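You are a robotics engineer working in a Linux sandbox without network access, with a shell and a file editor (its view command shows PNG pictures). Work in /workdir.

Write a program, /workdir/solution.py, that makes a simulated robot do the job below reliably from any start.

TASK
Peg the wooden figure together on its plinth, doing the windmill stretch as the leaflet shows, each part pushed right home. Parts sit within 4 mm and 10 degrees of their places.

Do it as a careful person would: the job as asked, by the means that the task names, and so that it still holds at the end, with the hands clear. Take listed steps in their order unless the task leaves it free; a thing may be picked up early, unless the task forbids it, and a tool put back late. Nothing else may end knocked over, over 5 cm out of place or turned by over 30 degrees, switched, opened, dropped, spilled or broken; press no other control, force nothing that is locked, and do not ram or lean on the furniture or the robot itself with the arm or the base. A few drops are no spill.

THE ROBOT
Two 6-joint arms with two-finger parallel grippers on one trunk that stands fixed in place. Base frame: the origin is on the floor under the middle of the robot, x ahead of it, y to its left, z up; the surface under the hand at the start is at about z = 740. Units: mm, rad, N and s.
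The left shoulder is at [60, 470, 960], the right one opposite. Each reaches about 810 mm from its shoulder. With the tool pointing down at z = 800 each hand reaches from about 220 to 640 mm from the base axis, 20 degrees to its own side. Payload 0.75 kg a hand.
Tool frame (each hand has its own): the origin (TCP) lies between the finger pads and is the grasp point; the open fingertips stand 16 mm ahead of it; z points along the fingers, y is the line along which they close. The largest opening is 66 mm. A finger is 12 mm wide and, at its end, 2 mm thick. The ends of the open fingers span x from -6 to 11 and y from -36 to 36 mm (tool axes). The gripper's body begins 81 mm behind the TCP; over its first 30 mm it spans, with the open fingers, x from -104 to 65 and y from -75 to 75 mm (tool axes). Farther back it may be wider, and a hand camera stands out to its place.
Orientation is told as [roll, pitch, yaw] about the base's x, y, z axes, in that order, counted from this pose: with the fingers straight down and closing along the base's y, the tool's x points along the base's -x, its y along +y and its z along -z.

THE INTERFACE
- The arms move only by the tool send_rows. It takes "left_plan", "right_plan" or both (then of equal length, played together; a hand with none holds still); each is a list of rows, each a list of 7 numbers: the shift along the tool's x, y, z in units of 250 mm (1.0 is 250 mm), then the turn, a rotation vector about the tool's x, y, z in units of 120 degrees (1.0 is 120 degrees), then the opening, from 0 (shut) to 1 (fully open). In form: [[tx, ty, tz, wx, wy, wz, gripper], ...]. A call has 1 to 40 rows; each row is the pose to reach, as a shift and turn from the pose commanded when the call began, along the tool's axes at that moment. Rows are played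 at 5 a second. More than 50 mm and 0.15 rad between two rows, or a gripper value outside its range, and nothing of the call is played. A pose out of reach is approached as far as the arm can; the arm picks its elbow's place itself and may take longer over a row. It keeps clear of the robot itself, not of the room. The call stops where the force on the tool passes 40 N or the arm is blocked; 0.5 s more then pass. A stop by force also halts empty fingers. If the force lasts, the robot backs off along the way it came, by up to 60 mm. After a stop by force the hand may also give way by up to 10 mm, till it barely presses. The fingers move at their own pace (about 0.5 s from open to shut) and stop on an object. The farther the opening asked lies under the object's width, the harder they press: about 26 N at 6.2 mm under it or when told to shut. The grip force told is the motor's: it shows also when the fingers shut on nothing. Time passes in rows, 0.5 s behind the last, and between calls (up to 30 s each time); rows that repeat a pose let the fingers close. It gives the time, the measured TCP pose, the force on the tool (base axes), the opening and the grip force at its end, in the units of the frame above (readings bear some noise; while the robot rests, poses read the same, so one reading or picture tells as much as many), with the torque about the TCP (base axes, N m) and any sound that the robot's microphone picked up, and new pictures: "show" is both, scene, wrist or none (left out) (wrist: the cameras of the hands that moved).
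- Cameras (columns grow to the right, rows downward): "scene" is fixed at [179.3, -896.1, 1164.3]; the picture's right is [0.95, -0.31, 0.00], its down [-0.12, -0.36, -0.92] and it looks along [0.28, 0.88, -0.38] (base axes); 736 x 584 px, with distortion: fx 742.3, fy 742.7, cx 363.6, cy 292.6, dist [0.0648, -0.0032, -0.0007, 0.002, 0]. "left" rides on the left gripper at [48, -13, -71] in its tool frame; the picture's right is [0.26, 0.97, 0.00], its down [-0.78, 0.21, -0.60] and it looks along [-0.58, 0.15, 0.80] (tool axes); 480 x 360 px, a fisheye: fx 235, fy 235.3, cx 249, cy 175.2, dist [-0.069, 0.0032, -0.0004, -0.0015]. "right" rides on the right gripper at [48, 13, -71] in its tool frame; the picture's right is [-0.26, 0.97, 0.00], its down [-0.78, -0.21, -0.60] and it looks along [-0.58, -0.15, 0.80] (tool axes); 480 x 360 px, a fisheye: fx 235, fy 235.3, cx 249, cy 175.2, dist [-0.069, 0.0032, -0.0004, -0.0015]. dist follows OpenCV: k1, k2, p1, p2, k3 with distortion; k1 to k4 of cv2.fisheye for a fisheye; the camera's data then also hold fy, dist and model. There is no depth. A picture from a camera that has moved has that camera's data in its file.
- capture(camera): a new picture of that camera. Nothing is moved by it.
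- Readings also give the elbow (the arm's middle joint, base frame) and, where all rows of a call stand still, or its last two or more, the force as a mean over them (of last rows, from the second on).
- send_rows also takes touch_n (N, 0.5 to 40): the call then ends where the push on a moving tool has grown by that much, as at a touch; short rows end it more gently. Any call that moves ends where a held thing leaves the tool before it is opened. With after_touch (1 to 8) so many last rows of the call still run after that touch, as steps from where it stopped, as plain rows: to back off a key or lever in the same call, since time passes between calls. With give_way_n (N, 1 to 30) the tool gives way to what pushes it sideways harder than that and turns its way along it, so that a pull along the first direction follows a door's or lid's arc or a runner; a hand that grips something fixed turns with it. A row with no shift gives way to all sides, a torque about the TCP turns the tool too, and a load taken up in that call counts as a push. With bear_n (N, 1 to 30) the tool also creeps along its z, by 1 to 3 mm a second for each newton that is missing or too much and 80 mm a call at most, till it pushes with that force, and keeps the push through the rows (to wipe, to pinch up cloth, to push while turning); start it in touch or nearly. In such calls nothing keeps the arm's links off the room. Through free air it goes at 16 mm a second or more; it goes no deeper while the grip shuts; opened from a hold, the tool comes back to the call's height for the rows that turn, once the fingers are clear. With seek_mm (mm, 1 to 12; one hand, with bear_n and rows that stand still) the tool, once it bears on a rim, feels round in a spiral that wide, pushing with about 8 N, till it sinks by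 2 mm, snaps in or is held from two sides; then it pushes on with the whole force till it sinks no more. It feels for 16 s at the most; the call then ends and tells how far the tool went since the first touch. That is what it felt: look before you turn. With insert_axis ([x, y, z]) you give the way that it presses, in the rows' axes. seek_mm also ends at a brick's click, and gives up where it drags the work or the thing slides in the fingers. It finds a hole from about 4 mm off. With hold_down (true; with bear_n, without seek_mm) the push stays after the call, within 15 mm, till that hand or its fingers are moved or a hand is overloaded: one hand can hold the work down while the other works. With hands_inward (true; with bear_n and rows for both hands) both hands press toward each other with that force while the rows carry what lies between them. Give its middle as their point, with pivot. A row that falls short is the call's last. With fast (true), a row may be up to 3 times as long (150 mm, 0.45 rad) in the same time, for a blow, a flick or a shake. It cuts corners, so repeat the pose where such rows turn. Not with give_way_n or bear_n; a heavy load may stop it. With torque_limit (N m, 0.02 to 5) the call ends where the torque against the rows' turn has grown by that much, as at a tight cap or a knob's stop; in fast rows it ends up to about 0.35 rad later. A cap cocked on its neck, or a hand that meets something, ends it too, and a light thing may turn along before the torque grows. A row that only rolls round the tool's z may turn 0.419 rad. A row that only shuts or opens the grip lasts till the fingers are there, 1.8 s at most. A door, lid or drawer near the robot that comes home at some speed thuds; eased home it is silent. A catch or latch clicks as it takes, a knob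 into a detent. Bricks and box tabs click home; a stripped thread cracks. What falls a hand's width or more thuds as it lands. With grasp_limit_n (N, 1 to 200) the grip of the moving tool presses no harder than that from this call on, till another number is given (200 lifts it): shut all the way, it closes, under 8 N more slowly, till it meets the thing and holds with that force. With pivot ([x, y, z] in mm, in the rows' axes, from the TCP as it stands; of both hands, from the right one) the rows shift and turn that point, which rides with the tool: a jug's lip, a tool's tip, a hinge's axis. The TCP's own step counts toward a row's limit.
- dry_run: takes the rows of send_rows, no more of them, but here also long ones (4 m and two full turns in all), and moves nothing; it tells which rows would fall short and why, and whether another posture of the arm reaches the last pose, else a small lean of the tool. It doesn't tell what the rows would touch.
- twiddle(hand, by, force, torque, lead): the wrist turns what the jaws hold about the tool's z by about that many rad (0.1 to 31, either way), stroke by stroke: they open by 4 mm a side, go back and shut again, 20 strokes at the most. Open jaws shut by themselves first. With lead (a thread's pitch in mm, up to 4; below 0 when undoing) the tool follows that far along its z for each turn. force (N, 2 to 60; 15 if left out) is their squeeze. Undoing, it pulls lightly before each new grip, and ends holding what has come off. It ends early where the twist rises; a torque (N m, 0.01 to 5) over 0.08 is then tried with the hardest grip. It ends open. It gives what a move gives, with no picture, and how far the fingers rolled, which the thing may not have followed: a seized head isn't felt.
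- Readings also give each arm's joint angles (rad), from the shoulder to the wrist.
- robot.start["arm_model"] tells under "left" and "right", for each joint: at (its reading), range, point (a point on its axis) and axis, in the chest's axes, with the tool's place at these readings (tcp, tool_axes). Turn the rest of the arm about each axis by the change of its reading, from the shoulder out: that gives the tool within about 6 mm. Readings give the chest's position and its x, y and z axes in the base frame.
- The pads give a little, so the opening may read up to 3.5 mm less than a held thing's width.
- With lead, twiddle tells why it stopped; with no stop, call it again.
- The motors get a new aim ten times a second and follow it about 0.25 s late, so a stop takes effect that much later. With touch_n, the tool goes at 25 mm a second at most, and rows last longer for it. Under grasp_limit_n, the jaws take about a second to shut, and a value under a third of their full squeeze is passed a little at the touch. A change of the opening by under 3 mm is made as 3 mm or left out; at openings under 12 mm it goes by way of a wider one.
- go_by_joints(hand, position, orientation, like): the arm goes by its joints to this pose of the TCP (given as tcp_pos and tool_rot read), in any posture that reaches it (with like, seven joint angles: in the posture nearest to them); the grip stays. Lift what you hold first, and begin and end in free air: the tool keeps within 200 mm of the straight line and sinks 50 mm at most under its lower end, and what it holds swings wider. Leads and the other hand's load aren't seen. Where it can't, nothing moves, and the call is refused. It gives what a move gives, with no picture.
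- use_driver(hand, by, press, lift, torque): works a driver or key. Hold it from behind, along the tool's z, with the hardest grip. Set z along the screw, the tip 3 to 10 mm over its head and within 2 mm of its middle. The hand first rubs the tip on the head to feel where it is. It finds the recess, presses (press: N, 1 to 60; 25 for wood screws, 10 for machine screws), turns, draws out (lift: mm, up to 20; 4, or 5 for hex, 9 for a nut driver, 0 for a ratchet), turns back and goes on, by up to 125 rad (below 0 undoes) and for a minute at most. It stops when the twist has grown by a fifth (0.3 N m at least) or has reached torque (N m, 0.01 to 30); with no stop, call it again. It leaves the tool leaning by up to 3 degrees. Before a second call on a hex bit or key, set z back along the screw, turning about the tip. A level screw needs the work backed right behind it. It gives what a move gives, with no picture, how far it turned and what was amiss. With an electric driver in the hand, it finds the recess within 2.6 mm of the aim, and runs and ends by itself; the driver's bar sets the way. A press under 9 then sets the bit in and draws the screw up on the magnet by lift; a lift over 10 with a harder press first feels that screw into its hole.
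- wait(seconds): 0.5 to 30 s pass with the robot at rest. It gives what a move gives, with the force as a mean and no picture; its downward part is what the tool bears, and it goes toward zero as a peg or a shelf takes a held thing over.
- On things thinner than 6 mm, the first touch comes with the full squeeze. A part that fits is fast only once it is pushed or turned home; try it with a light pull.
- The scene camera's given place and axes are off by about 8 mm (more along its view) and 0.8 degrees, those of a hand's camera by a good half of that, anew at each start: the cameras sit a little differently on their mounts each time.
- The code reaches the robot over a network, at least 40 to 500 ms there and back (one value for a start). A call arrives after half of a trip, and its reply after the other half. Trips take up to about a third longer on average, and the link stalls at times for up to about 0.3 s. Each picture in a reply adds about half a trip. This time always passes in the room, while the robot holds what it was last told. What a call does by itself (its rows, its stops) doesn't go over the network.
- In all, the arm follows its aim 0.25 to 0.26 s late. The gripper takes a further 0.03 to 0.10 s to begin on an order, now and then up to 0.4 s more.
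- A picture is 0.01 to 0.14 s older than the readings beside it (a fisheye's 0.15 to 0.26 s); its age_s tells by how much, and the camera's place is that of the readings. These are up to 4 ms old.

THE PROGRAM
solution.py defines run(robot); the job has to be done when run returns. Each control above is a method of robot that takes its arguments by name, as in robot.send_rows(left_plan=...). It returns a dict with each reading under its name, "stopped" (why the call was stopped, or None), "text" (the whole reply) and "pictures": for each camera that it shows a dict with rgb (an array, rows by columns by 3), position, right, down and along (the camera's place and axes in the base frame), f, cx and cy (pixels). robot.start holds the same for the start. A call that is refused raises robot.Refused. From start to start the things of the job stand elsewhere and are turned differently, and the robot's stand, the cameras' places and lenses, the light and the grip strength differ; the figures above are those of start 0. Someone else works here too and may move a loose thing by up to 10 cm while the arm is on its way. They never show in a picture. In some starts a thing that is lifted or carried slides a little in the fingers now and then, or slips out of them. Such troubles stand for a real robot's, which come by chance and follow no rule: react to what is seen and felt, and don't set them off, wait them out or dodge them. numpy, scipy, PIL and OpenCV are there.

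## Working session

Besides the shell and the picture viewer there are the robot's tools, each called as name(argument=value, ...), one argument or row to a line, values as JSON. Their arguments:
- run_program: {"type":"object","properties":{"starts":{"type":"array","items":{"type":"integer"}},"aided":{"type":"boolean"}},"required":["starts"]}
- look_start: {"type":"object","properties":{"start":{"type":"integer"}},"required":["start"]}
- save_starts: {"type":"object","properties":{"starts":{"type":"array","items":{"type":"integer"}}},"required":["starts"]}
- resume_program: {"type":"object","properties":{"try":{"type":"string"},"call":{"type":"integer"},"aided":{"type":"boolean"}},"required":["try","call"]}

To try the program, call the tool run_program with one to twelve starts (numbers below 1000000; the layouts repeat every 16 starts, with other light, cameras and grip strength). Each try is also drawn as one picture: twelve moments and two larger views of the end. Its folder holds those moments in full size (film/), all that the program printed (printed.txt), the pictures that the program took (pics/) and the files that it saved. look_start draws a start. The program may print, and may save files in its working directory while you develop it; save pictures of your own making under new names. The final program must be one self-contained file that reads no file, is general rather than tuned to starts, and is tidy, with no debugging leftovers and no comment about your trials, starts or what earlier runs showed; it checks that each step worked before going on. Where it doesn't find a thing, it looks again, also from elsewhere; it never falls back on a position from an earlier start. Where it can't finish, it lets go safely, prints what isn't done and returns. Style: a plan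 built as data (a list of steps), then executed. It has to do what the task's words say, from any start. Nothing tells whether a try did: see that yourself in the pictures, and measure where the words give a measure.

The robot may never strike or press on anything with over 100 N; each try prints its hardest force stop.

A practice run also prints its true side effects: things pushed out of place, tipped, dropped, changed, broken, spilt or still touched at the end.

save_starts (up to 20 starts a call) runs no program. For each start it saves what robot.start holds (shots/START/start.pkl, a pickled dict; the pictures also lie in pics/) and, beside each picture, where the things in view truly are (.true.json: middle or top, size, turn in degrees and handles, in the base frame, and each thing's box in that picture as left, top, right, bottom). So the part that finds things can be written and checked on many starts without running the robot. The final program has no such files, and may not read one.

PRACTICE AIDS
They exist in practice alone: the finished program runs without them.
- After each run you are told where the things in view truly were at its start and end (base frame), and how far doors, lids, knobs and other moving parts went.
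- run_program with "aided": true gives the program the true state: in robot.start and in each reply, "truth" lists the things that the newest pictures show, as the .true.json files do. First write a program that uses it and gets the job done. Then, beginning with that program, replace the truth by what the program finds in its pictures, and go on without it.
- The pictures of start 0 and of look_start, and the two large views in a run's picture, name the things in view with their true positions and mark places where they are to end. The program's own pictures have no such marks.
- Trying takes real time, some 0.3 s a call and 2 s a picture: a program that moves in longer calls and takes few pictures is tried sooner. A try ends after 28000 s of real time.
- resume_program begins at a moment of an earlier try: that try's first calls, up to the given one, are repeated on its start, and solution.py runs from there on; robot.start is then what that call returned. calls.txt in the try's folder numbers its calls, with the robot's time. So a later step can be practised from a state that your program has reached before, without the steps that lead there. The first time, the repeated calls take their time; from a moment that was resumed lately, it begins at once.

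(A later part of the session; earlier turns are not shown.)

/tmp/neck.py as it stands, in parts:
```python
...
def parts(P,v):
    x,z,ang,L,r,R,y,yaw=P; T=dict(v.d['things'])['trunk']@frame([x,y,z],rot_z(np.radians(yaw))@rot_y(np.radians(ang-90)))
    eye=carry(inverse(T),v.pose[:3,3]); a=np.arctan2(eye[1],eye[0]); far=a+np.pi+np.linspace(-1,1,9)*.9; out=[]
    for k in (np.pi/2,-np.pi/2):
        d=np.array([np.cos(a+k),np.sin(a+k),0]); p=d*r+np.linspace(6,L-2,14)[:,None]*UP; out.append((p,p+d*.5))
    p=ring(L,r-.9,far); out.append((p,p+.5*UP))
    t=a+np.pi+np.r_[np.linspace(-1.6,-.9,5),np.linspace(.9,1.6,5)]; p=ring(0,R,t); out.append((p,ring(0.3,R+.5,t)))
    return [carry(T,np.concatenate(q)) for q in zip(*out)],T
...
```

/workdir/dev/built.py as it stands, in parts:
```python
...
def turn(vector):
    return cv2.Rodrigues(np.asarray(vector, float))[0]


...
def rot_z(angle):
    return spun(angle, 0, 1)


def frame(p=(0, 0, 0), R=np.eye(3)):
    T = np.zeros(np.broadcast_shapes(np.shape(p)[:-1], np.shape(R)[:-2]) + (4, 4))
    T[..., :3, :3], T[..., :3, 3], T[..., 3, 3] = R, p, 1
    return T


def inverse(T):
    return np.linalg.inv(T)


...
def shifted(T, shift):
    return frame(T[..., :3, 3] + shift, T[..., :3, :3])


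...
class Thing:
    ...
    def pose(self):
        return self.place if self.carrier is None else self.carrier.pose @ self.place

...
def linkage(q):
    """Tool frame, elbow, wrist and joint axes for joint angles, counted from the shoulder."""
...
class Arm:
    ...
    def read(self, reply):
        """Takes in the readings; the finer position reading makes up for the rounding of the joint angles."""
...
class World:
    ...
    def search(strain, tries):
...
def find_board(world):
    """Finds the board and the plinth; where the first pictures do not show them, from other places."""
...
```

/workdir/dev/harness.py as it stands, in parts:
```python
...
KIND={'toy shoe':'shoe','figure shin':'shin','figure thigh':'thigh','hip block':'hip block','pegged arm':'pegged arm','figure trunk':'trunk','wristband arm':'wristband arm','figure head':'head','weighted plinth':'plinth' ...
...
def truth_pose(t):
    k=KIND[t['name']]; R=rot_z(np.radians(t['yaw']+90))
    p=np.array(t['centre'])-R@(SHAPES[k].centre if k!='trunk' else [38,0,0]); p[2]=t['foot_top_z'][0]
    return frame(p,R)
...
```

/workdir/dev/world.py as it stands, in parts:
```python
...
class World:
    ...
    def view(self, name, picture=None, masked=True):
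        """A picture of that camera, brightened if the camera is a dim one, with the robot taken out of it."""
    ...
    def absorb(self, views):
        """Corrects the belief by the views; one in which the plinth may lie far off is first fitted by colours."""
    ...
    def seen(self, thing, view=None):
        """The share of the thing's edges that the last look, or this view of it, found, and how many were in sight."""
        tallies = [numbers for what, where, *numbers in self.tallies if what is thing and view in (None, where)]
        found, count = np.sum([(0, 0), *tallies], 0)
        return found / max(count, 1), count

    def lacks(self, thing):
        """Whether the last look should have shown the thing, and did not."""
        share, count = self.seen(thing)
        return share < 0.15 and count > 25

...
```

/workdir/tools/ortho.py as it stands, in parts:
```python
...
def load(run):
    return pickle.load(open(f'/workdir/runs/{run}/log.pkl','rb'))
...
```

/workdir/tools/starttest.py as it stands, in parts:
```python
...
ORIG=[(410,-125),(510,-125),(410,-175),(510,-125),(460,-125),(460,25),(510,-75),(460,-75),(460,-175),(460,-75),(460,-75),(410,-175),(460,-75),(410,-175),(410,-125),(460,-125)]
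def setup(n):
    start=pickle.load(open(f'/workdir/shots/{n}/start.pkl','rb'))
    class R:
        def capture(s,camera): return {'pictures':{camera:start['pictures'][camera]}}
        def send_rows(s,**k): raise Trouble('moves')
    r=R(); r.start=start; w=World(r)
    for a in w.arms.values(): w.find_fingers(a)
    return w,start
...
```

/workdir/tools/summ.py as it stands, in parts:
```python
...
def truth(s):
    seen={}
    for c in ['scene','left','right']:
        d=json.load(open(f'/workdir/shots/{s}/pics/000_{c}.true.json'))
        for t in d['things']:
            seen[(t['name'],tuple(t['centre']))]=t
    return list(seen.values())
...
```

```bash
cd /workdir && cat tools/summ.py | head -20; cat > tools/vetotest.py <<'E'
import sys,json; sys.path[:0]=['/workdir/dev','/workdir/tools']
from starttest import *
from summ import truth
for n in sys.argv[1:] or sorted(os.listdir('/workdir/shots'),key=int):
    w,start=setup(n)
    try: find_board(w)
    except Trouble: continue
    o=frame([*ORIG[int(n)%16],749]); parts=[]
    for t in truth(int(n)%16):
        k=KIND.get(t['name'])
        if k and k!='plinth':
            P=truth_pose(t)
            if k=='trunk' and t['tilt']>20: 
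                R=rot_z(np.radians(t['yaw']+90))@RESTS['trunk'][:3,:3]; P=frame(np.array(t['centre'])-R@[38,0,58.5],R)
            elif t['tilt']>3: continue
            parts.append(w.add(k,w.board,w.board.pose@inverse(o)@P,STANDING))
    w.absorb([w.view('scene',start['pictures']['scene'])]); w.absorb([w.view('scene',start['pictures']['scene'])])
    print(n,' '.join('%s:%.2f/%d%s'%(p.kind,*w.seen(p),'!'*int(w.lacks(p))) for p in parts if w.seen(p)[0]<.3 and w.seen(p)[1]>15),flush=True)
E
python3 tools/vetotest.py > /tmp/veto.txt 2>&1; awk 'NF>1' /tmp/veto.txt; wc -l /tmp/veto.txt
```

```text
import json,pickle,numpy as np
from PIL import Image
def truth(s):
    seen={}
    for c in ['scene','left','right']:
        d=json.load(open(f'/workdir/shots/{s}/pics/000_{c}.true.json'))
        for t in d['things']:
            seen[(t['name'],tuple(t['centre']))]=t
    return list(seen.values())
if __name__=='__main__':
  for s in range(16):
    st=pickle.load(open(f'shots/{s}/start.pkl','rb'))
    print('==',s,'scene',st['pictures']['scene']['position'],st['pictures']['scene']['rgb'].shape,st['pictures']['scene']['f'],'L',st['left_tcp_pos'],'R',st['right_tcp_pos'],st['chest position'], st['pictures']['left']['f'],st['pictures']['left']['cx'],st['pictures']['left']['cy'])
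    T=truth(s)
    b=[t for t in T if t['name']=='pegged arm'][0]
    o=np.array(b['centre'])-[140,265,0]
    print('  origin',o[:2])
    out=[]
    for t in T:
        if 'kneading' in t['name']: continue
2070 thigh:0.19/21
175 /tmp/veto.txt
```

```bash
cd /workdir && cp -r dev /tmp/dev_064
```

```text
(no output)
```

run_program(
  starts=[210,2002,2077,223,36,211,214,216,219,221],
  aided=true,
)

```text
start 210: the program ran to its end; ended at 945 s after 640 calls; force stops 0; side effects: none; picture: runs/064_start210/film.png
truly, at the start (base frame, mm): toy shoe middle [361.0, -4.0, 766.0], turned 36.0 degrees; toy shoe middle [276.0, -243.0, 766.0], turned -169.0 degrees; figure shin middle [503.0, 110.0, 787.0], turned 5.0 degrees; figure shin middle [337.0, -311.0, 787.0], turned 165.0 degrees; figure thigh middle [392.0, 118.0, 789.0], turned 145.0 degrees; figure thigh middle [424.0, -465.0, 789.0], turned -139.0 degrees; hip block middle [549.0, -339.0, 771.0], turned -111.0 degrees; pegged arm middle [550.0, 90.0, 821.0], turned -90.0 degrees; figure trunk middle [498.0, 0.0, 807.0], turned -90.0 degrees; wristband arm middle [560.0, -430.0, 813.0], turned -90.0 degrees; figure head middle [549.0, -166.0, 780.0], turned 129.0 degrees; weighted plinth middle [410.0, -175.0, 763.0], turned -90.0 degrees; figure kit board middle [435.0, -175.0, 778.0], turned -90.0 degrees
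truly, at the end (base frame, mm): toy shoe middle [451.0, -208.0, 784.0], turned -91.0 degrees; toy shoe middle [451.0, -142.0, 784.0], turned -90.0 degrees; figure shin middle [466.0, -208.0, 829.0], turned 172.0 degrees; figure shin middle [465.0, -142.0, 829.0], turned -167.0 degrees; figure thigh middle [466.0, -208.0, 897.0], turned -131.0 degrees; figure thigh middle [466.0, -141.0, 897.0], turned -82.0 degrees; hip block middle [466.0, -174.0, 949.0], turned -90.0 degrees; pegged arm middle [365.0, -175.0, 839.0], turned -78.0 degrees; figure trunk middle [404.0, -175.0, 959.0], turned -90.0 degrees; wristband arm middle [365.0, -175.0, 1071.0], turned -29.0 degrees; figure head middle [308.0, -176.0, 961.0], turned 141.0 degrees; kneading disc middle [320.0, -575.0, 751.0], turned -90.0 degrees; kneading disc middle [438.0, -575.0, 751.0], turned -90.0 degrees; massage knob middle [291.0, -670.0, 753.0], turned 90.0 degrees; massage knob middle [291.0, -730.0, 753.0], turned 90.0 degrees; idler gear middle [545.0, -560.0, 750.0], turned -90.0 degrees
the figure is built

start 2002: the program ran to its end; ended at 1061 s after 691 calls; force stops 0; side effects: none; picture: runs/064_start2002/film.png
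truly, at the start (base frame, mm): toy shoe middle [361.0, -4.0, 766.0], turned 36.0 degrees; toy shoe middle [276.0, -243.0, 766.0], turned -169.0 degrees; figure shin middle [503.0, 110.0, 787.0], turned 5.0 degrees; figure shin middle [337.0, -311.0, 787.0], turned 165.0 degrees; figure thigh middle [392.0, 118.0, 789.0], turned 145.0 degrees; figure thigh middle [424.0, -465.0, 789.0], turned -139.0 degrees; hip block middle [549.0, -339.0, 771.0], turned -111.0 degrees; pegged arm middle [550.0, 90.0, 821.0], turned -90.0 degrees; figure trunk middle [498.0, 0.0, 807.0], turned -90.0 degrees; wristband arm middle [560.0, -430.0, 813.0], turned -90.0 degrees; figure head middle [549.0, -166.0, 780.0], turned 129.0 degrees; weighted plinth middle [410.0, -175.0, 763.0], turned -90.0 degrees; figure kit board middle [435.0, -175.0, 778.0], turned -90.0 degrees
truly, at the end (base frame, mm): toy shoe middle [451.0, -208.0, 784.0], turned -89.0 degrees; toy shoe middle [451.0, -142.0, 784.0], turned -90.0 degrees; figure shin middle [465.0, -208.0, 829.0], turned 132.0 degrees; figure shin middle [466.0, -142.0, 829.0], turned -157.0 degrees; figure thigh middle [465.0, -208.0, 897.0], turned -134.0 degrees; figure thigh middle [466.0, -142.0, 897.0], turned -84.0 degrees; hip block middle [466.0, -174.0, 949.0], turned -90.0 degrees; pegged arm middle [365.0, -175.0, 839.0], turned -76.0 degrees; figure trunk middle [404.0, -175.0, 959.0], turned -90.0 degrees; wristband arm middle [365.0, -175.0, 1071.0], turned 7.0 degrees; figure head middle [307.0, -176.0, 961.0], turned 171.0 degrees; kneading disc middle [320.0, -575.0, 751.0], turned -90.0 degrees; kneading disc middle [438.0, -575.0, 751.0], turned -90.0 degrees; massage knob middle [291.0, -670.0, 753.0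], turned 90.0 degrees; massage knob middle [291.0, -730.0, 753.0], turned 90.0 degrees; idler gear middle [545.0, -560.0, 750.0], turned -90.0 degrees
the figure is built

start 2077: the program ran to its end; ended at 1080 s after 662 calls; force stops 0; side effects: none; picture: runs/064_start2077/film.png
truly, at the start (base frame, mm): toy shoe middle [574.0, -113.0, 766.0], turned 18.0 degrees; toy shoe middle [415.0, -476.0, 766.0], turned 18.0 degrees; figure shin middle [617.0, 108.0, 779.0], turned 37.0 degrees; figure shin middle [412.0, -401.0, 787.0], turned -138.0 degrees; figure thigh middle [350.0, 141.0, 781.0], turned 78.0 degrees; figure thigh middle [482.0, -455.0, 789.0], turned -160.0 degrees; hip block middle [581.0, -334.0, 771.0], turned 75.0 degrees; pegged arm middle [550.0, 90.0, 821.0], turned -90.0 degrees; figure trunk middle [498.0, 0.0, 807.0], turned -90.0 degrees; wristband arm middle [560.0, -430.0, 813.0], turned -90.0 degrees; figure head middle [268.0, -367.0, 780.0], turned 67.0 degrees; weighted plinth middle [410.0, -175.0, 763.0], turned -90.0 degrees; figure kit board middle [435.0, -175.0, 778.0], turned -90.0 degrees; figure leaflet middle [753.0, -150.0, 873.0], turned -89.0 degrees; kneading disc middle [438.0, -575.0, 751.0], turned -90.0 degrees; kneading disc middle [320.0, -575.0, 751.0], turned -90.0 degrees
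truly, at the end (base frame, mm): toy shoe middle [451.0, -208.0, 784.0], turned -90.0 degrees; toy shoe middle [451.0, -142.0, 784.0], turned -90.0 degrees; figure shin middle [465.0, -208.0, 829.0], turned -48.0 degrees; figure shin middle [466.0, -142.0, 829.0], turned 81.0 degrees; figure thigh middle [465.0, -208.0, 897.0], turned 155.0 degrees; figure thigh middle [465.0, -142.0, 897.0], turned -134.0 degrees; hip block middle [466.0, -174.0, 949.0], turned 90.0 degrees; pegged arm middle [365.0, -175.0, 839.0], turned -84.0 degrees; figure trunk middle [404.0, -175.0, 959.0], turned -90.0 degrees; wristband arm middle [366.0, -175.0, 1071.0], turned -144.0 degrees; figure head middle [308.0, -175.0, 962.0], turned 96.0 degrees; kneading disc middle [320.0, -575.0, 751.0], turned -90.0 degrees; kneading disc middle [438.0, -575.0, 751.0], turned -90.0 degrees; massage knob middle [291.0, -670.0, 753.0], turned 90.0 degrees; massage knob middle [291.0, -730.0, 753.0], turned 90.0 degrees; idler gear middle [545.0, -560.0, 750.0], turned -90.0 degrees
the figure is built

start 223: the program ran to its end; ended at 1350 s after 810 calls; force stops 0; side effects: none; picture: runs/064_start223/film.png
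truly, at the start (base frame, mm): toy shoe middle [360.0, 94.0, 766.0], turned 5.0 degrees; toy shoe middle [423.0, -417.0, 766.0], turned -2.0 degrees; figure shin middle [435.0, 32.0, 787.0], turned -92.0 degrees; figure shin middle [331.0, -168.0, 787.0], turned -113.0 degrees; figure thigh middle [651.0, 137.0, 789.0], turned -89.0 degrees; figure thigh middle [405.0, -240.0, 789.0], turned -163.0 degrees; hip block middle [536.0, -274.0, 771.0], turned 87.0 degrees; pegged arm middle [600.0, 140.0, 821.0], turned -90.0 degrees; figure trunk middle [548.0, 50.0, 807.0], turned -90.0 degrees; wristband arm middle [610.0, -380.0, 813.0], turned -90.0 degrees; figure head middle [623.0, -127.0, 780.0], turned -10.0 degrees; massage knob middle [341.0, -740.0, 753.0], turned 90.0 degrees; massage knob middle [341.0, -680.0, 753.0], turned 90.0 degrees; massage knob middle [341.0, -800.0, 753.0], turned 90.0 degrees; massage knob middle [341.0, -620.0, 753.0], turned 90.0 degrees; machine housing middle [461.0, -710.0, 765.0], turned -90.0 degrees
truly, at the end (base frame, mm): toy shoe middle [501.0, -159.0, 784.0], turned -89.0 degrees; toy shoe middle [501.0, -93.0, 784.0], turned -88.0 degrees; figure shin middle [515.0, -158.0, 829.0], turned -122.0 degrees; figure shin middle [515.0, -92.0, 829.0], turned -51.0 degrees; figure thigh middle [515.0, -92.0, 897.0], turned -70.0 degrees; hip block middle [515.0, -125.0, 949.0], turned 90.0 degrees; pegged arm middle [415.0, -125.0, 839.0], turned -64.0 degrees; figure trunk middle [454.0, -125.0, 959.0], turned -90.0 degrees; wristband arm middle [415.0, -125.0, 1071.0], turned -26.0 degrees; figure head middle [357.0, -125.0, 962.0], turned 70.0 degrees; kneading disc middle [370.0, -525.0, 751.0], turned -90.0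 degrees; massage knob middle [341.0, -620.0, 753.0], turned 90.0 degrees; massage knob middle [341.0, -680.0, 753.0], turned 90.0 degrees; kneading disc middle [488.0, -525.0, 751.0], turned -90.0 degrees; massage knob middle [341.0, -740.0, 753.0], turned 90.0 degrees; machine housing middle [461.0, -710.0, 765.0], turned -90.0 degrees
the figure is built

start 36: the program ran to its end; ended at 1053 s after 716 calls; force stops 0; side effects: none; picture: runs/064_start36/film.png
truly, at the start (base frame, mm): toy shoe middle [320.0, -99.0, 766.0], turned 147.0 degrees; toy shoe middle [525.0, -332.0, 766.0], turned -137.0 degrees; figure shin middle [412.0, 51.0, 787.0], turned -161.0 degrees; figure shin middle [405.0, -315.0, 787.0], turned -155.0 degrees; figure thigh middle [536.0, 146.0, 789.0], turned -96.0 degrees; figure thigh middle [550.0, -417.0, 789.0], turned -88.0 degrees; hip block middle [623.0, -172.0, 771.0], turned -87.0 degrees; pegged arm middle [600.0, 140.0, 821.0], turned -90.0 degrees; figure trunk middle [548.0, 50.0, 807.0], turned -90.0 degrees; wristband arm middle [610.0, -380.0, 813.0], turned -90.0 degrees; figure head middle [540.0, -251.0, 780.0], turned 169.0 degrees; weighted plinth middle [460.0, -125.0, 763.0], turned -90.0 degrees; figure kit board middle [485.0, -125.0, 778.0], turned -90.0 degrees; kneading disc middle [370.0, -525.0, 751.0], turned -90.0 degrees
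truly, at the end (base frame, mm): toy shoe middle [501.0, -158.0, 784.0], turned -90.0 degrees; toy shoe middle [501.0, -92.0, 784.0], turned -89.0 degrees; figure shin middle [515.0, -158.0, 829.0], turned 148.0 degrees; figure shin middle [516.0, -92.0, 829.0], turned -68.0 degrees; figure thigh middle [515.0, -158.0, 897.0], turned -136.0 degrees; figure thigh middle [515.0, -92.0, 897.0], turned -27.0 degrees; hip block middle [515.0, -125.0, 949.0], turned -90.0 degrees; pegged arm middle [415.0, -125.0, 839.0], turned -68.0 degrees; figure trunk middle [454.0, -125.0, 960.0], turned -90.0 degrees; wristband arm middle [416.0, -125.0, 1071.0], turned -26.0 degrees; figure head middle [357.0, -125.0, 961.0], turned -91.0 degrees; kneading disc middle [370.0, -525.0, 751.0], turned -90.0 degrees; massage knob middle [341.0, -620.0, 753.0], turned 90.0 degrees; massage knob middle [341.0, -680.0, 753.0], turned 90.0 degrees; kneading disc middle [488.0, -525.0, 751.0], turned -90.0 degrees
the figure is built

start 211: the program ran to its end; ended at 1030 s after 680 calls; force stops 0; side effects: none; picture: runs/064_start211/film.png
truly, at the start (base frame, mm): toy shoe middle [428.0, 56.0, 766.0], turned -14.0 degrees; toy shoe middle [351.0, -138.0, 762.0], turned -1.0 degrees; figure shin middle [391.0, 148.0, 787.0], turned -72.0 degrees; figure shin middle [604.0, -304.0, 787.0], turned -64.0 degrees; figure thigh middle [481.0, 140.0, 789.0], turned -171.0 degrees; figure thigh middle [686.0, -273.0, 789.0], turned 35.0 degrees; hip block middle [668.0, -153.0, 771.0], turned 90.0 degrees; pegged arm middle [650.0, 140.0, 821.0], turned -90.0 degrees; figure trunk middle [598.0, 50.0, 807.0], turned -90.0 degrees; wristband arm middle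 [660.0, -380.0, 813.0], turned -90.0 degrees; figure head middle [458.0, -281.0, 780.0], turned -66.0 degrees; massage knob middle [391.0, -740.0, 753.0], turned 90.0 degrees; massage knob middle [391.0, -680.0, 753.0], turned 90.0 degrees; massage knob middle [391.0, -800.0, 753.0], turned 90.0 degrees; massage knob middle [391.0, -620.0, 753.0], turned 90.0 degrees; machine housing middle [511.0, -710.0, 765.0], turned -90.0 degrees
truly, at the end (base frame, mm): toy shoe middle [552.0, -92.0, 784.0], turned -90.0 degrees; toy shoe middle [551.0, -158.0, 784.0], turned -88.0 degrees; figure shin middle [565.0, -158.0, 829.0], turned -63.0 degrees; figure shin middle [566.0, -92.0, 829.0], turned 37.0 degrees; figure thigh middle [566.0, -157.0, 897.0], turned 152.0 degrees; figure thigh middle [566.0, -91.0, 897.0], turned 104.0 degrees; hip block middle [566.0, -124.0, 949.0], turned 90.0 degrees; pegged arm middle [465.0, -125.0, 839.0], turned -113.0 degrees; figure trunk middle [504.0, -125.0, 959.0], turned -89.0 degrees; wristband arm middle [466.0, -125.0, 1071.0], turned 1.0 degrees; figure head middle [408.0, -126.0, 962.0], turned -82.0 degrees; kneading disc middle [420.0, -525.0, 751.0], turned -90.0 degrees; massage knob middle [391.0, -620.0, 753.0], turned 90.0 degrees; massage knob middle [391.0, -680.0, 753.0], turned 90.0 degrees; kneading disc middle [538.0, -525.0, 751.0], turned -90.0 degrees; massage knob middle [391.0, -740.0, 753.0], turned 90.0 degrees
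the figure is built

start 214: the program ran to its end; ended at 1388 s after 872 calls; force stops 0; side effects: fig head on the floor; picture: runs/064_start214/film.png
truly, at the start (base frame, mm): toy shoe middle [369.0, 241.0, 763.0], turned 167.0 degrees; toy shoe middle [442.0, -266.0, 766.0], turned 167.0 degrees; figure shin middle [459.0, 142.0, 787.0], turned 25.0 degrees; figure shin middle [372.0, -69.0, 787.0], turned -132.0 degrees; figure thigh middle [583.0, 221.0, 789.0], turned 97.0 degrees; figure thigh middle [368.0, -296.0, 789.0], turned 124.0 degrees; hip block middle [679.0, -210.0, 771.0], turned -94.0 degrees; pegged arm middle [650.0, 190.0, 821.0], turned -90.0 degrees; figure trunk middle [598.0, 100.0, 807.0], turned -90.0 degrees; wristband arm middle [660.0, -330.0, 813.0], turned -90.0 degrees; figure head middle [370.0, -215.0, 780.0], turned -137.0 degrees; weighted plinth middle [510.0, -75.0, 763.0], turned -90.0 degrees; figure kit board middle [535.0, -75.0, 778.0], turned -90.0 degrees
truly, at the end (base frame, mm): toy shoe middle [551.0, -108.0, 784.0], turned -88.0 degrees; toy shoe middle [552.0, -42.0, 784.0], turned -87.0 degrees; figure shin middle [565.0, -107.0, 829.0], turned 33.0 degrees; figure shin middle [566.0, -41.0, 829.0], turned 164.0 degrees; figure thigh middle [565.0, -107.0, 897.0], turned 67.0 degrees; figure thigh middle [566.0, -41.0, 897.0], turned 44.0 degrees; hip block middle [566.0, -74.0, 949.0], turned 89.0 degrees; pegged arm middle [465.0, -75.0, 839.0], turned -118.0 degrees; figure trunk middle [504.0, -74.0, 959.0], turned -90.0 degrees; wristband arm middle [466.0, -74.0, 1071.0], turned -4.0 degrees; massage knob middle [391.0, -570.0, 753.0], turned 90.0 degrees; kneading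 disc middle [420.0, -475.0, 751.0], turned -90.0 degrees; massage knob middle [391.0, -630.0, 753.0], turned 90.0 degrees
not done: head

start 216: the program ran to its end; ended at 891 s after 543 calls; force stops 0; side effects: none; picture: runs/064_start216/film.png
truly, at the start (base frame, mm): toy shoe middle [443.0, -335.0, 766.0], turned 42.0 degrees; toy shoe middle [328.0, -414.0, 766.0], turned 110.0 degrees; figure shin middle [353.0, 108.0, 787.0], turned -46.0 degrees; figure shin middle [361.0, -343.0, 787.0], turned -69.0 degrees; figure thigh middle [462.0, 113.0, 789.0], turned -156.0 degrees; figure thigh middle [425.0, -412.0, 789.0], turned 147.0 degrees; hip block middle [615.0, -322.0, 771.0], turned -84.0 degrees; pegged arm middle [600.0, 90.0, 821.0], turned -90.0 degrees; figure trunk middle [548.0, 0.0, 807.0], turned -90.0 degrees; wristband arm middle [610.0, -430.0, 813.0], turned -90.0 degrees; figure head middle [524.0, -298.0, 780.0], turned -74.0 degrees; weighted plinth middle [460.0, -175.0, 763.0], turned -90.0 degrees; figure kit board middle [485.0, -175.0, 778.0], turned -90.0 degrees
truly, at the end (base frame, mm): toy shoe middle [501.0, -141.0, 784.0], turned -90.0 degrees; toy shoe middle [502.0, -207.0, 784.0], turned -90.0 degrees; figure shin middle [516.0, -207.0, 829.0], turned 28.0 degrees; figure shin middle [515.0, -141.0, 829.0], turned 121.0 degrees; figure thigh middle [516.0, -207.0, 897.0], turned -88.0 degrees; figure thigh middle [516.0, -141.0, 897.0], turned -46.0 degrees; hip block middle [516.0, -174.0, 949.0], turned 90.0 degrees; pegged arm middle [415.0, -175.0, 839.0], turned -99.0 degrees; figure trunk middle [454.0, -174.0, 959.0], turned -89.0 degrees; wristband arm middle [416.0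, -175.0, 1071.0], turned 11.0 degrees; figure head middle [358.0, -175.0, 961.0], turned -57.0 degrees; kneading disc middle [370.0, -575.0, 751.0], turned -90.0 degrees; massage knob middle [341.0, -670.0, 753.0], turned 90.0 degrees; kneading disc middle [488.0, -575.0, 751.0], turned -90.0 degrees; massage knob middle [341.0, -730.0, 753.0], turned 90.0 degrees; idler gear middle [595.0, -560.0, 750.0], turned -90.0 degrees
the figure is built

start 219: the program ran to its end; ended at 1132 s after 637 calls; force stops 0; side effects: none; picture: runs/064_start219/film.png
truly, at the start (base frame, mm): toy shoe middle [390.0, 98.0, 766.0], turned 174.0 degrees; toy shoe middle [486.0, -424.0, 766.0], turned -61.0 degrees; figure shin middle [279.0, -247.0, 787.0], turned -169.0 degrees; figure shin middle [401.0, -285.0, 787.0], turned -38.0 degrees; figure thigh middle [649.0, 89.0, 759.0], turned -86.0 degrees; figure thigh middle [267.0, -318.0, 789.0], turned -88.0 degrees; hip block middle [550.0, -320.0, 771.0], turned -90.0 degrees; pegged arm middle [550.0, 90.0, 821.0], turned -90.0 degrees; figure trunk middle [498.0, 0.0, 807.0], turned -90.0 degrees; wristband arm middle [560.0, -430.0, 813.0], turned -90.0 degrees; figure head middle [357.0, -343.0, 780.0], turned 95.0 degrees; weighted plinth middle [410.0, -175.0, 763.0], turned -90.0 degrees; figure kit board middle [435.0, -175.0, 778.0], turned -90.0 degrees
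truly, at the end (base frame, mm): toy shoe middle [451.0, -208.0, 784.0], turned -90.0 degrees; toy shoe middle [452.0, -141.0, 784.0], turned -90.0 degrees; figure shin middle [465.0, -207.0, 829.0], turned 151.0 degrees; figure shin middle [466.0, -141.0, 829.0], turned -76.0 degrees; figure thigh middle [465.0, -207.0, 897.0], turned 50.0 degrees; figure thigh middle [466.0, -141.0, 897.0], turned 168.0 degrees; hip block middle [466.0, -174.0, 949.0], turned 90.0 degrees; pegged arm middle [365.0, -175.0, 839.0], turned -151.0 degrees; figure trunk middle [404.0, -174.0, 960.0], turned -89.0 degrees; wristband arm middle [366.0, -174.0, 1071.0], turned -140.0 degrees; figure head middle [308.0, -176.0, 962.0], turned 95.0 degrees; kneading disc middle [320.0, -575.0, 751.0], turned -90.0 degrees; kneading disc middle [438.0, -575.0, 751.0], turned -90.0 degrees; massage knob middle [291.0, -670.0, 753.0], turned 90.0 degrees; massage knob middle [291.0, -730.0, 753.0], turned 90.0 degrees; idler gear middle [545.0, -560.0, 750.0], turned -90.0 degrees
the figure is built

start 221: the program ran to its end; ended at 978 s after 608 calls; force stops 0; side effects: none; picture: runs/064_start221/film.png
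truly, at the start (base frame, mm): toy shoe middle [574.0, -113.0, 766.0], turned 18.0 degrees; toy shoe middle [415.0, -476.0, 766.0], turned 18.0 degrees; figure shin middle [617.0, 108.0, 779.0], turned 37.0 degrees; figure shin middle [412.0, -401.0, 787.0], turned -138.0 degrees; figure thigh middle [350.0, 141.0, 781.0], turned 78.0 degrees; figure thigh middle [482.0, -455.0, 789.0], turned -160.0 degrees; hip block middle [581.0, -334.0, 771.0], turned 75.0 degrees; pegged arm middle [550.0, 90.0, 821.0], turned -90.0 degrees; figure trunk middle [498.0, 0.0, 807.0], turned -90.0 degrees; wristband arm middle [560.0, -430.0, 813.0], turned -90.0 degrees; figure head middle [268.0, -367.0, 780.0], turned 67.0 degrees; weighted plinth middle [410.0, -175.0, 763.0], turned -90.0 degrees; figure kit board middle [435.0, -175.0, 778.0], turned -90.0 degrees; kneading disc middle [320.0, -575.0, 751.0], turned -90.0 degrees
truly, at the end (base frame, mm): toy shoe middle [451.0, -208.0, 784.0], turned -91.0 degrees; toy shoe middle [451.0, -142.0, 784.0], turned -89.0 degrees; figure shin middle [466.0, -208.0, 829.0], turned -50.0 degrees; figure shin middle [466.0, -141.0, 829.0], turned 87.0 degrees; figure thigh middle [466.0, -207.0, 897.0], turned 165.0 degrees; figure thigh middle [466.0, -141.0, 897.0], turned -136.0 degrees; hip block middle [466.0, -174.0, 949.0], turned 90.0 degrees; pegged arm middle [365.0, -175.0, 839.0], turned -88.0 degrees; figure trunk middle [404.0, -175.0, 959.0], turned -89.0 degrees; wristband arm middle [365.0, -175.0, 1071.0], turned -27.0 degrees; figure head middle [307.0, -176.0, 961.0], turned 96.0 degrees; kneading disc middle [320.0, -575.0, 751.0], turned -90.0 degrees; kneading disc middle [438.0, -575.0, 751.0],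 turned -90.0 degrees; massage knob middle [291.0, -670.0, 753.0], turned 90.0 degrees; massage knob middle [291.0, -730.0, 753.0], turned 90.0 degrees; idler gear middle [545.0, -560.0, 750.0], turned -90.0 degrees
the figure is built
```

```bash
cd /workdir && for d in runs/064_*; do echo $d $(grep -c TROUBLE $d/notes.txt); grep -E "TROUBLE|Error" $d/notes.txt | cut -c1-120 | head -8; done; python3 tools/trunks.py 064; grep -n "take head" runs/064_start214/notes.txt
```

```text
runs/064_start2002 0
runs/064_start2077 0
runs/064_start210 0
runs/064_start211 0
runs/064_start214 8
[154] TROUBLE the left arm stopped: stopped in row 5 (left hand): the held thing left the tool; the commanded pose is no
[725] TROUBLE the right arm stopped: stopped in row 18 (right hand): the held thing left the tool; the commanded pose is
[756] TROUBLE no head is to be seen
[779] TROUBLE no head is to be seen
[802] TROUBLE no head is to be seen
[825] TROUBLE no head is to be seen
[848] TROUBLE no head is to be seen
[871] TROUBLE no head is to be seen
runs/064_start216 0
runs/064_start219 0
runs/064_start221 1
[21] TROUBLE the shoe lies otherwise than it seemed
runs/064_start223 3
[519] TROUBLE the left arm stopped: stopped in row 5 (left hand): the held thing left the tool; the commanded pose is no
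[544] TROUBLE the left arm stopped: stopped in row 33 (left hand): the held thing left the tool; the commanded pose is n
[709] TROUBLE the left arm cannot reach that far
runs/064_start36 1
[39] TROUBLE the right arm stopped: stopped in row 11 (right hand): the held thing left the tool; the commanded pose is 
4_start2002 467 r 55 seat F25 op 64.6 64.3 64.3 swing [9] [9, 9, 9, 7] calls 58 []
4_start2077 485 r 55 seat F20 op 64.7 64.7 64.7 swing [0] [0, 0, 0, 1] calls 25 []
64_start210 476 r 55 seat F31 op 64.8 64.5 64.5 swing [1] [0, 0, 0, 0] calls 26 []
64_start211 480 l 55 [380 F29 op 65.0 65.0 65.0 swing [0] [0, 0, 0] calls 18 []
64_start211 516 r 55 seat F29 op 64.6 64.6 64.6 swing [0] [0, 0, 0, 0] calls 28 []
64_start214 579 l 55 [385 F31 op 65.0 65.0 65.0 swing [0] [0, 0, 1, 1] calls 20 []
64_start214 618 r 55 seat F33 op 64.6 64.6 64.6 swing [0] [0, 0, 0, 0] calls 35 []
64_start216 383 r 55 seat F33 op 64.8 64.4 64.4 swing [0] [0, 0, 1, 1] calls 27 []
64_start219 478 r 55 seat F29 op 64.3 64.3 64.2 swing [0] [1, 1, 1, 0] calls 26 []
64_start221 450 r 55 seat F33 op 64.4 64.4 64.4 swing [0] [4, 4, 4, 4] calls 28 []
64_start223 502 l 55 [341 F22 op 65.0 65.7 65.7 swing [0] [] calls 12 [' the left arm stopped: stopped in row 5 ']
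64_start223 525 l 50 any F22 op 7.4 23.9 23.9 swing [-27] [] calls 14 [' the left arm stopped: stopped in row 33']
64_start223 548 l 35 [341 F22 op 65.4 65.4 65.4 swing [0] [0, 0, 0] calls 18 []
64_start223 584 r 55 seat F21 op 65.0 65.0 65.0 swing [0] [0, 0, 0, 0] calls 27 []
064_start36 522 l 55 [329 F23 op 64.4 64.4 64.4 swing [1] [1, 1, 1] calls 17 []
064_start36 557 r 45 seat F23 op 64.7 64.4 64.4 swing [0] [0, 0, 0, 1] calls 28 []
593:[708] == take head right tilt 30  at (2, 0, 23) t=1002 -> seat
```

View /workdir/runs/064_start214/film.png

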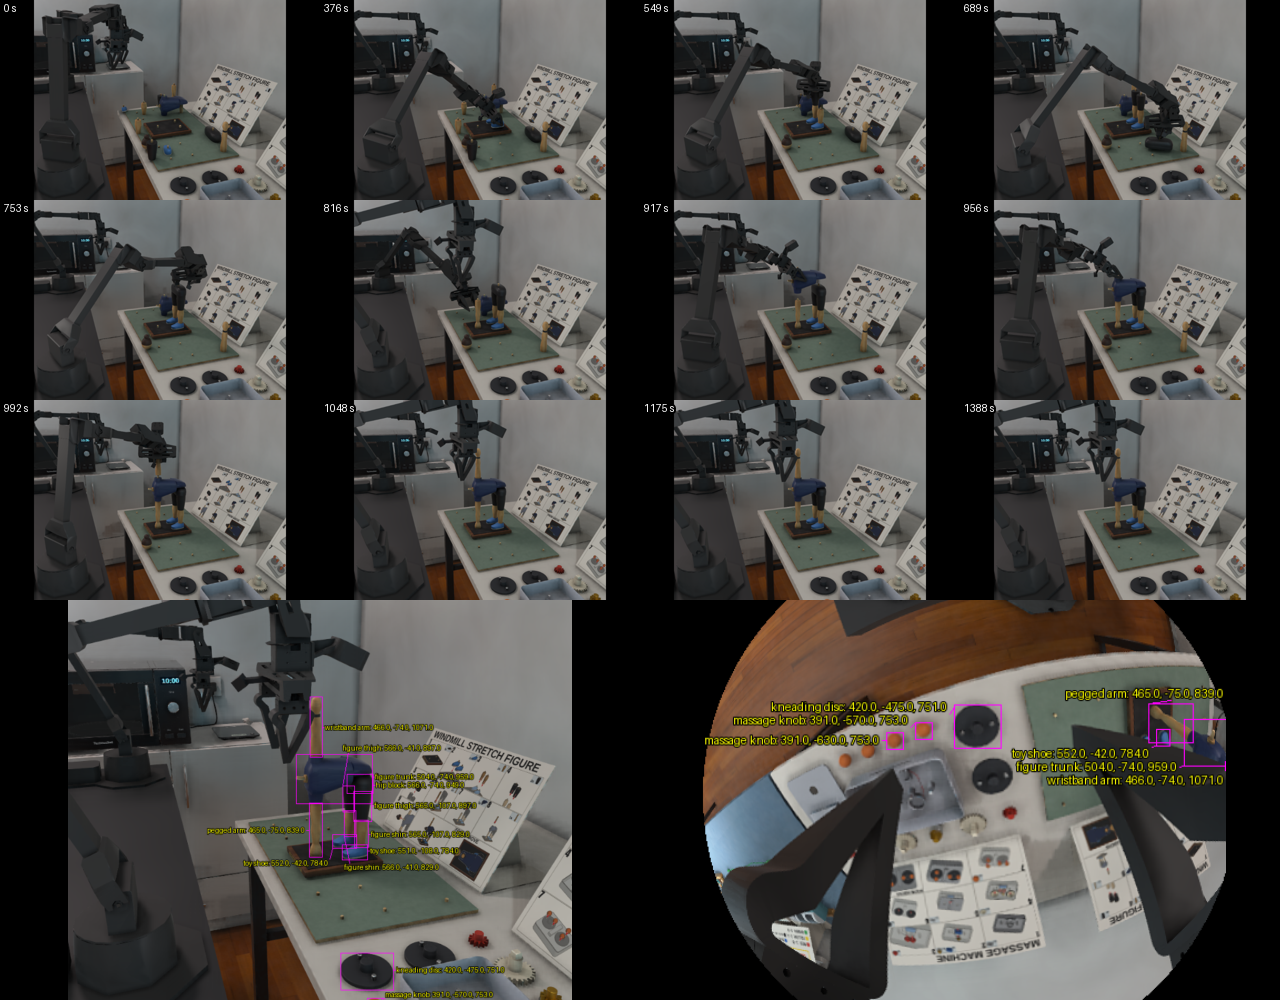

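```bash
cd /workdir && cat tools/drops.py; sed -n '/^\[708\] == take/,/^\[730\]/p' runs/064_start214/notes.txt | grep -v inch | cut -c1-200 | head -20; python3 - <<'E'
import sys,pickle; sys.path[:0]=['/workdir/dev']
from harness import *
L=pickle.load(open('runs/064_start214/log.pkl','rb'))
for n in range(720,727):
    k,a,r=L[n]
    if k=='send_rows': print(n,len(a['right_plan']),r['right_tcp_pos'],r['right_tool_rot'],r['right_gripper_width'],r['stopped'],r['time'])
q=np.delete(L[723][2]['right_joint angles'],2); T=shifted(linkage(q)[0],[60,-470,960])
for row in L[725][1]['right_plan']:
    P=T@frame(np.array(row[:3])*250,turn(np.array(row[3:6])*np.radians(120))); print(P[:3,3],P[:3,2]*10)
print(L[725][2]['text'])
E
```

```text
import sys; sys.path[:0]=['/workdir/dev']
from harness import *
import glob,re
for d in sorted(glob.glob('/workdir/runs/0[3-9]*')):
    if not os.path.exists(d+'/log.pkl') or not os.path.exists(d+'/notes.txt') or d.split('/')[-1][:3]<sys.argv[1]: continue
    N=open(d+'/notes.txt').read().split('\n'); L=None; cur=None; takes=0
    for i,l in enumerate(N):
        m=re.match(r'\[(\d+)\] == take (.*?) (left|right) tilt (\S+) (flip)? ?at (\(.*?\))',l)
        if m: cur=m; takes+=1
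        if '   holds' in l: nh=int(l[1:l.index(']')]); hl=l.split()[2:]
        if 'TROUBLE' in l and 'left the' in l:
            n=int(l[1:l.index(']')]); L=L or pickle.load(open(d+'/log.pkl','rb')); h=cur[3]
            if not L[n][2]: continue
            a=[x[2] for x in L[:nh+1] if h+'_tcp_pos' in x[2]][-1]; b=L[n][2]
            print(d[-11:],n,'take#',takes,cur[2],cur[4],cur[5] or '',cur[6],' '.join(hl),'dt %.1f'%(b['time']-a['time']),'calls',n-nh,'moved',(np.array(b[h+'_tcp_pos'])-a[h+'_tcp_pos']).round(),(b['stopped'] or '')[11:17])
[708] == take head right tilt 30  at (2, 0, 23) t=1002 -> seat
[710]    look 49/71 head mid[ 369.7 -209.6  779.2] tilt0.2 true [ 370 -215  780] yaw-47 tilt0 foot749 
[712]    look 58/77 head mid[ 369.7 -209.8  779.2] tilt0.1 true [ 370 -215  780] yaw-47 tilt0 foot749 
[714]    look 57/81 head mid[ 369.7 -209.9  779.2] tilt0.1 true [ 370 -215  780] yaw-47 tilt0 foot749 
[716]    look 67/86 head mid[ 369.6 -209.9  779.3] tilt0.1 true [ 370 -215  780] yaw-47 tilt0 foot749 
[719]    look 39/62 head mid[ 369.3 -209.7  779.4] grip[-0.4  0.1 -1.2 -0.2  0.7 -0.3] true [ 370 -214  780] yaw-47 tilt0 foot749 
[719]    holds 41.0 grip [33.0, 32.4]
[724]    look 44/60 head mid[ 368.3 -210.8  810.5] grip[-0.5 -0.  -1.8 -0.1 -0.  -0.4] true [ 368 -215  811] yaw-47 tilt0 foot780 
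[724]  - bring
[725]    STOP stopped in row 18 (right hand): the held thing left the tool; the commanded pose is now the measured one
[725]    TEXT ['heard: thud']
[725] TROUBLE the right arm stopped: stopped in row 18 (right hand): the held thing left the tool; the commanded pose is now the measured one
[727]    TEXT ['heard: thud, thud']
[729]    look    BAD head:3/47
[729] INSPECT
[731]    look    BAD head:3/60
[733]    look    BAD head:6/75
[735]    look    BAD head:2/37
[735]    REFIT 0.45
[735]    REFIT 0.47
720 3 [367.4, -214.8, 774.7] [0.005, -0.48, 2.836] 41.0 None 1020.4
721 4 [367.6, -213.2, 779.5] [0.012, -0.497, 2.819] 41.0 None 1021.8
722 4 [369.1, -214.0, 784.8] [0.023, -0.506, 2.824] 41.0 None 1023.2
723 9 [365.3, -215.1, 802.8] [0.005, -0.48, 2.827] 41.0 None 1025.7
725 40 [512.4, -225.0, 1071.0] [-0.588, 0.602, 2.142] 0.0 stopped in row 18 (right hand): the held thing left the tool; the commanded pose is now the measured one 1039.6
726 2 [512.8, -225.2, 1071.5] [-0.588, 0.606, 2.142] 0.0 None 1040.6
[ 379.  -215.6  812.3] [-3.7  1.1 -9.2]
[ 388.5 -218.4  820.4] [-3.1  0.7 -9.5]
[ 398.3 -220.9  829.4] [-2.5  0.4 -9.7]
[ 408.4 -223.   839.5] [-1.8  0.1 -9.8]
[ 418.6 -224.8  850.6] [-1.2 -0.1 -9.9]
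[ 428.9 -226.2  862.7] [ -0.4  -0.3 -10. ]
[ 439.1 -227.2  875.9] [  0.3  -0.5 -10. ]
[ 449.2 -227.9  890.2] [ 1.  -0.7 -9.9]
[ 459.  -228.3  905.5] [ 1.7 -0.8 -9.8]
[ 468.3 -228.4  921.9] [ 2.5 -0.9 -9.6]
[ 477.2 -228.2  939.3] [ 3.2 -1.  -9.4]
[ 485.5 -227.8  957.6] [ 3.9 -1.  -9.2]
[ 493.1 -227.2  976.9] [ 4.6 -1.  -8.8]
[ 499.9 -226.4  997.1] [ 5.2 -1.  -8.5]
[ 505.9 -225.6 1018.1] [ 5.9 -1.  -8. ]
[ 510.9 -224.6 1039.9] [ 6.5 -0.9 -7.6]
[ 514.9 -223.7 1062.3] [ 7.  -0.9 -7.1]
[ 517.9 -222.8 1085.4] [ 7.5 -0.8 -6.5]
[ 519.7 -222.  1109. ] [ 8.  -0.7 -5.9]
[ 520.4 -221.3 1133. ] [ 8.4 -0.6 -5.3]
[ 519.9 -220.8 1157.4] [ 8.8 -0.4 -4.7]
[ 518.2 -220.6 1182. ] [ 9.1 -0.3 -4. ]
[ 515.3 -220.6 1206.8] [ 9.4 -0.2 -3.4]
[ 511.2 -221.  1231.6] [ 9.6 -0.  -2.7]
[ 505.9 -221.8 1256.4] [ 9.8  0.1 -2. ]
[ 499.4 -223.  1281.1] [ 9.9  0.3 -1.3]
[ 499.4 -223.  1281.1] [ 9.9  0.3 -1.3]
[ 503.6 -215.9 1258.9] [ 9.8  0.1 -1.7]
[ 506.9 -209.5 1236.7] [ 9.8  0.  -2.2]
[ 505.9 -203.7 1217.1] [ 9.7 -0.1 -2.6]
[ 504.1 -198.3 1197.5] [ 9.5 -0.3 -3. ]
[ 501.5 -193.4 1178.1] [ 9.4 -0.4 -3.5]
[ 498.  -188.9 1158.8] [ 9.2 -0.6 -3.9]
[ 493.8 -184.9 1139.8] [ 9.  -0.8 -4.3]
[ 488.9 -181.4 1121. ] [ 8.8 -1.  -4.6]
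[ 483.2 -178.5 1102.5] [ 8.6 -1.3 -5. ]
[ 476.9 -176.1 1084.4] [ 8.3 -1.5 -5.3]
[ 470.  -174.2 1066.7] [ 8.1 -1.8 -5.6]
[ 462.4 -172.8 1049.4] [ 7.8 -2.1 -5.9]
[ 454.3 -172.  1032.6] [ 7.5 -2.3 -6.2]
time: 1039.6
left_tcp_pos: [284.6, 468.7, 1044.3]
left_tool_rot: [0.0, -0.023, 0.023]
left_wrist_force: [-0.3, -0.7, -0.1]
left_torque: [-0.02, -0.01, 0.02]
left_gripper_width: 66.1
left_grip_force: 0.0
left_joint angles: [0.005, -0.459, 0.0, 2.068, 0.0, 1.511, 0.028]
left_elbow: [-20.1, 470.2, 1255.0]
right_tcp_pos: [512.4, -225.0, 1071.0]
right_tool_rot: [-0.588, 0.602, 2.142]
right_wrist_force: [0.7, 0.2, -1.4]
right_torque: [-0.07, 0.07, -0.08]
right_gripper_width: 0.0
right_grip_force: 22.9
right_joint angles: [0.709, 0.168, 0.0, 1.531, -0.721, 0.969, -1.346]
right_elbow: [142.0, -398.9, 1245.8]
right joints allow a turn about the tool's z of: [4.363, -1.571]
chest position: [-0.0, 0.0, 960.0]
chest axes: [[1.0, 0.0, 0.0], [0.0, 1.0, 0.0], [0.0, 0.0, 1.0]]
heard: thud
stopped in row 18 (right hand): the held thing left the tool; the commanded pose is now the measured one
```

```bash
cd /workdir && python3 - <<'E'
import sys; sys.path[:0]=['/workdir/dev']
from harness import *
import glob,re
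ORIG=[(410,-125),(510,-125),(410,-175),(510,-125),(460,-125),(460,25),(510,-75),(460,-75),(460,-175),(460,-75),(460,-75),(410,-175),(460,-75),(410,-175),(410,-125),(460,-125)]
runs=0
for d in sorted(glob.glob('/workdir/runs/0[3-9]*')):
    if not os.path.exists(d+'/log.pkl') or not os.path.exists(d+'/notes.txt'): continue
    txt=open(d+'/notes.txt').read()
    if 'INJECT' in txt or 'RESULT' in txt or txt.count('== take')<5: continue
    runs+=1
    N=txt.split('\n'); L=None; o=np.array([*ORIG[int(d.split('start')[1])%16],749])
    for i,l in enumerate(N):
        m=re.match(r'\[(\d+)\] == take (.*?) (left|right) tilt',l)
        if m: cur=m
        if 'TROUBLE' in l and 'left the' in l:
            n=int(l[1:l.index(']')]); L=L or pickle.load(open(d+'/log.pkl','rb')); h=cur[3]
            if not L[n][2] or cur[2]=='trunk': continue
            b=L[n][2]; at=np.array(b[h+'_tcp_pos'])-o
            nxt=[x for x in N[i:] if 'find '+cur[2] in x]
            later=[x for x in N[i:] if '== take '+cur[2] in x]
            end=''
            if later:
                j=N.index(later[0],i); mm=re.search(r'true \[(.*?)\] yaw\S+ tilt(\d+)',' '.join(N[j:j+3]))
                if mm: end='%s tilt%s'%(np.array(mm[1].split(),float)-o,mm[2])
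            print(d[-11:],cur[2],at.round(),'->',end or 'LOST/ON PEG')
print(runs)
E
```

```text
033_start62 shoe [159. -13. 207.] -> [142.  -9.  17.] tilt0
033_start63 hip block [  79. -146.  258.] -> [ 104. -157.   22.] tilt0
036_start91 wristband arm [ 144. -252.  249.] -> [  83. -394.    4.] tilt91
44_start140 hip block [ -45. -201.   96.] -> [ -39. -197.   22.] tilt0
44_start142 hip block [ 118. -131.  213.] -> [ 114. -132.   22.] tilt0
46_start148 wristband arm [  96. -195.  278.] -> [  93. -191.   64.] tilt0
46_start150 shoe [-91. 245. 103.] -> [-76. 252.  22.] tilt24
46_start157 shoe [   2. -269.  138.] -> [   7. -299.   17.] tilt0
46_start157 shoe [  34. -190.   47.] -> [-67. 219.  17.] tilt0
3_start1068 shoe [ -43. -203.   92.] -> [ -58. -198.   17.] tilt0
3_start1068 hip block [ 143. -147.   65.] -> [ 142. -142.   22.] tilt0
3_start1068 head [-163.  -35.   86.] -> LOST/ON PEG
53_start163 shoe [-73. 200. 113.] -> [-159.  -13.   13.] tilt23
53_start163 hip block [   8. -185.  166.] -> [  25. -195.   22.] tilt0
3_start2041 hip block [ -42. -189.  140.] -> [ -56. -192.   22.] tilt0
56_start191 shoe [-68. 170. 100.] -> [-75. 181.  17.] tilt0
56_start193 shoe [  18. -177.   98.] -> [ -27. -217.   15.] tilt90
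56_start193 shoe [ -35. -222.  195.] -> [ -93. -204.   15.] tilt90
56_start193 head [   1. -174.  226.] -> [ -67. -200.   19.] tilt104
56_start207 hip block [  84. -153.   62.] -> [ 112. -161.   22.] tilt0
63_start217 shoe [-24.   8. 136.] -> [  63. -131.   17.] tilt0
64_start214 shoe [-105.  258.   76.] -> [-109.  265.   17.] tilt0
64_start214 head [   2. -150.  322.] -> LOST/ON PEG
064_start36 shoe [-52.  31. 119.] -> [  65. -207.   17.] tilt0
83
```

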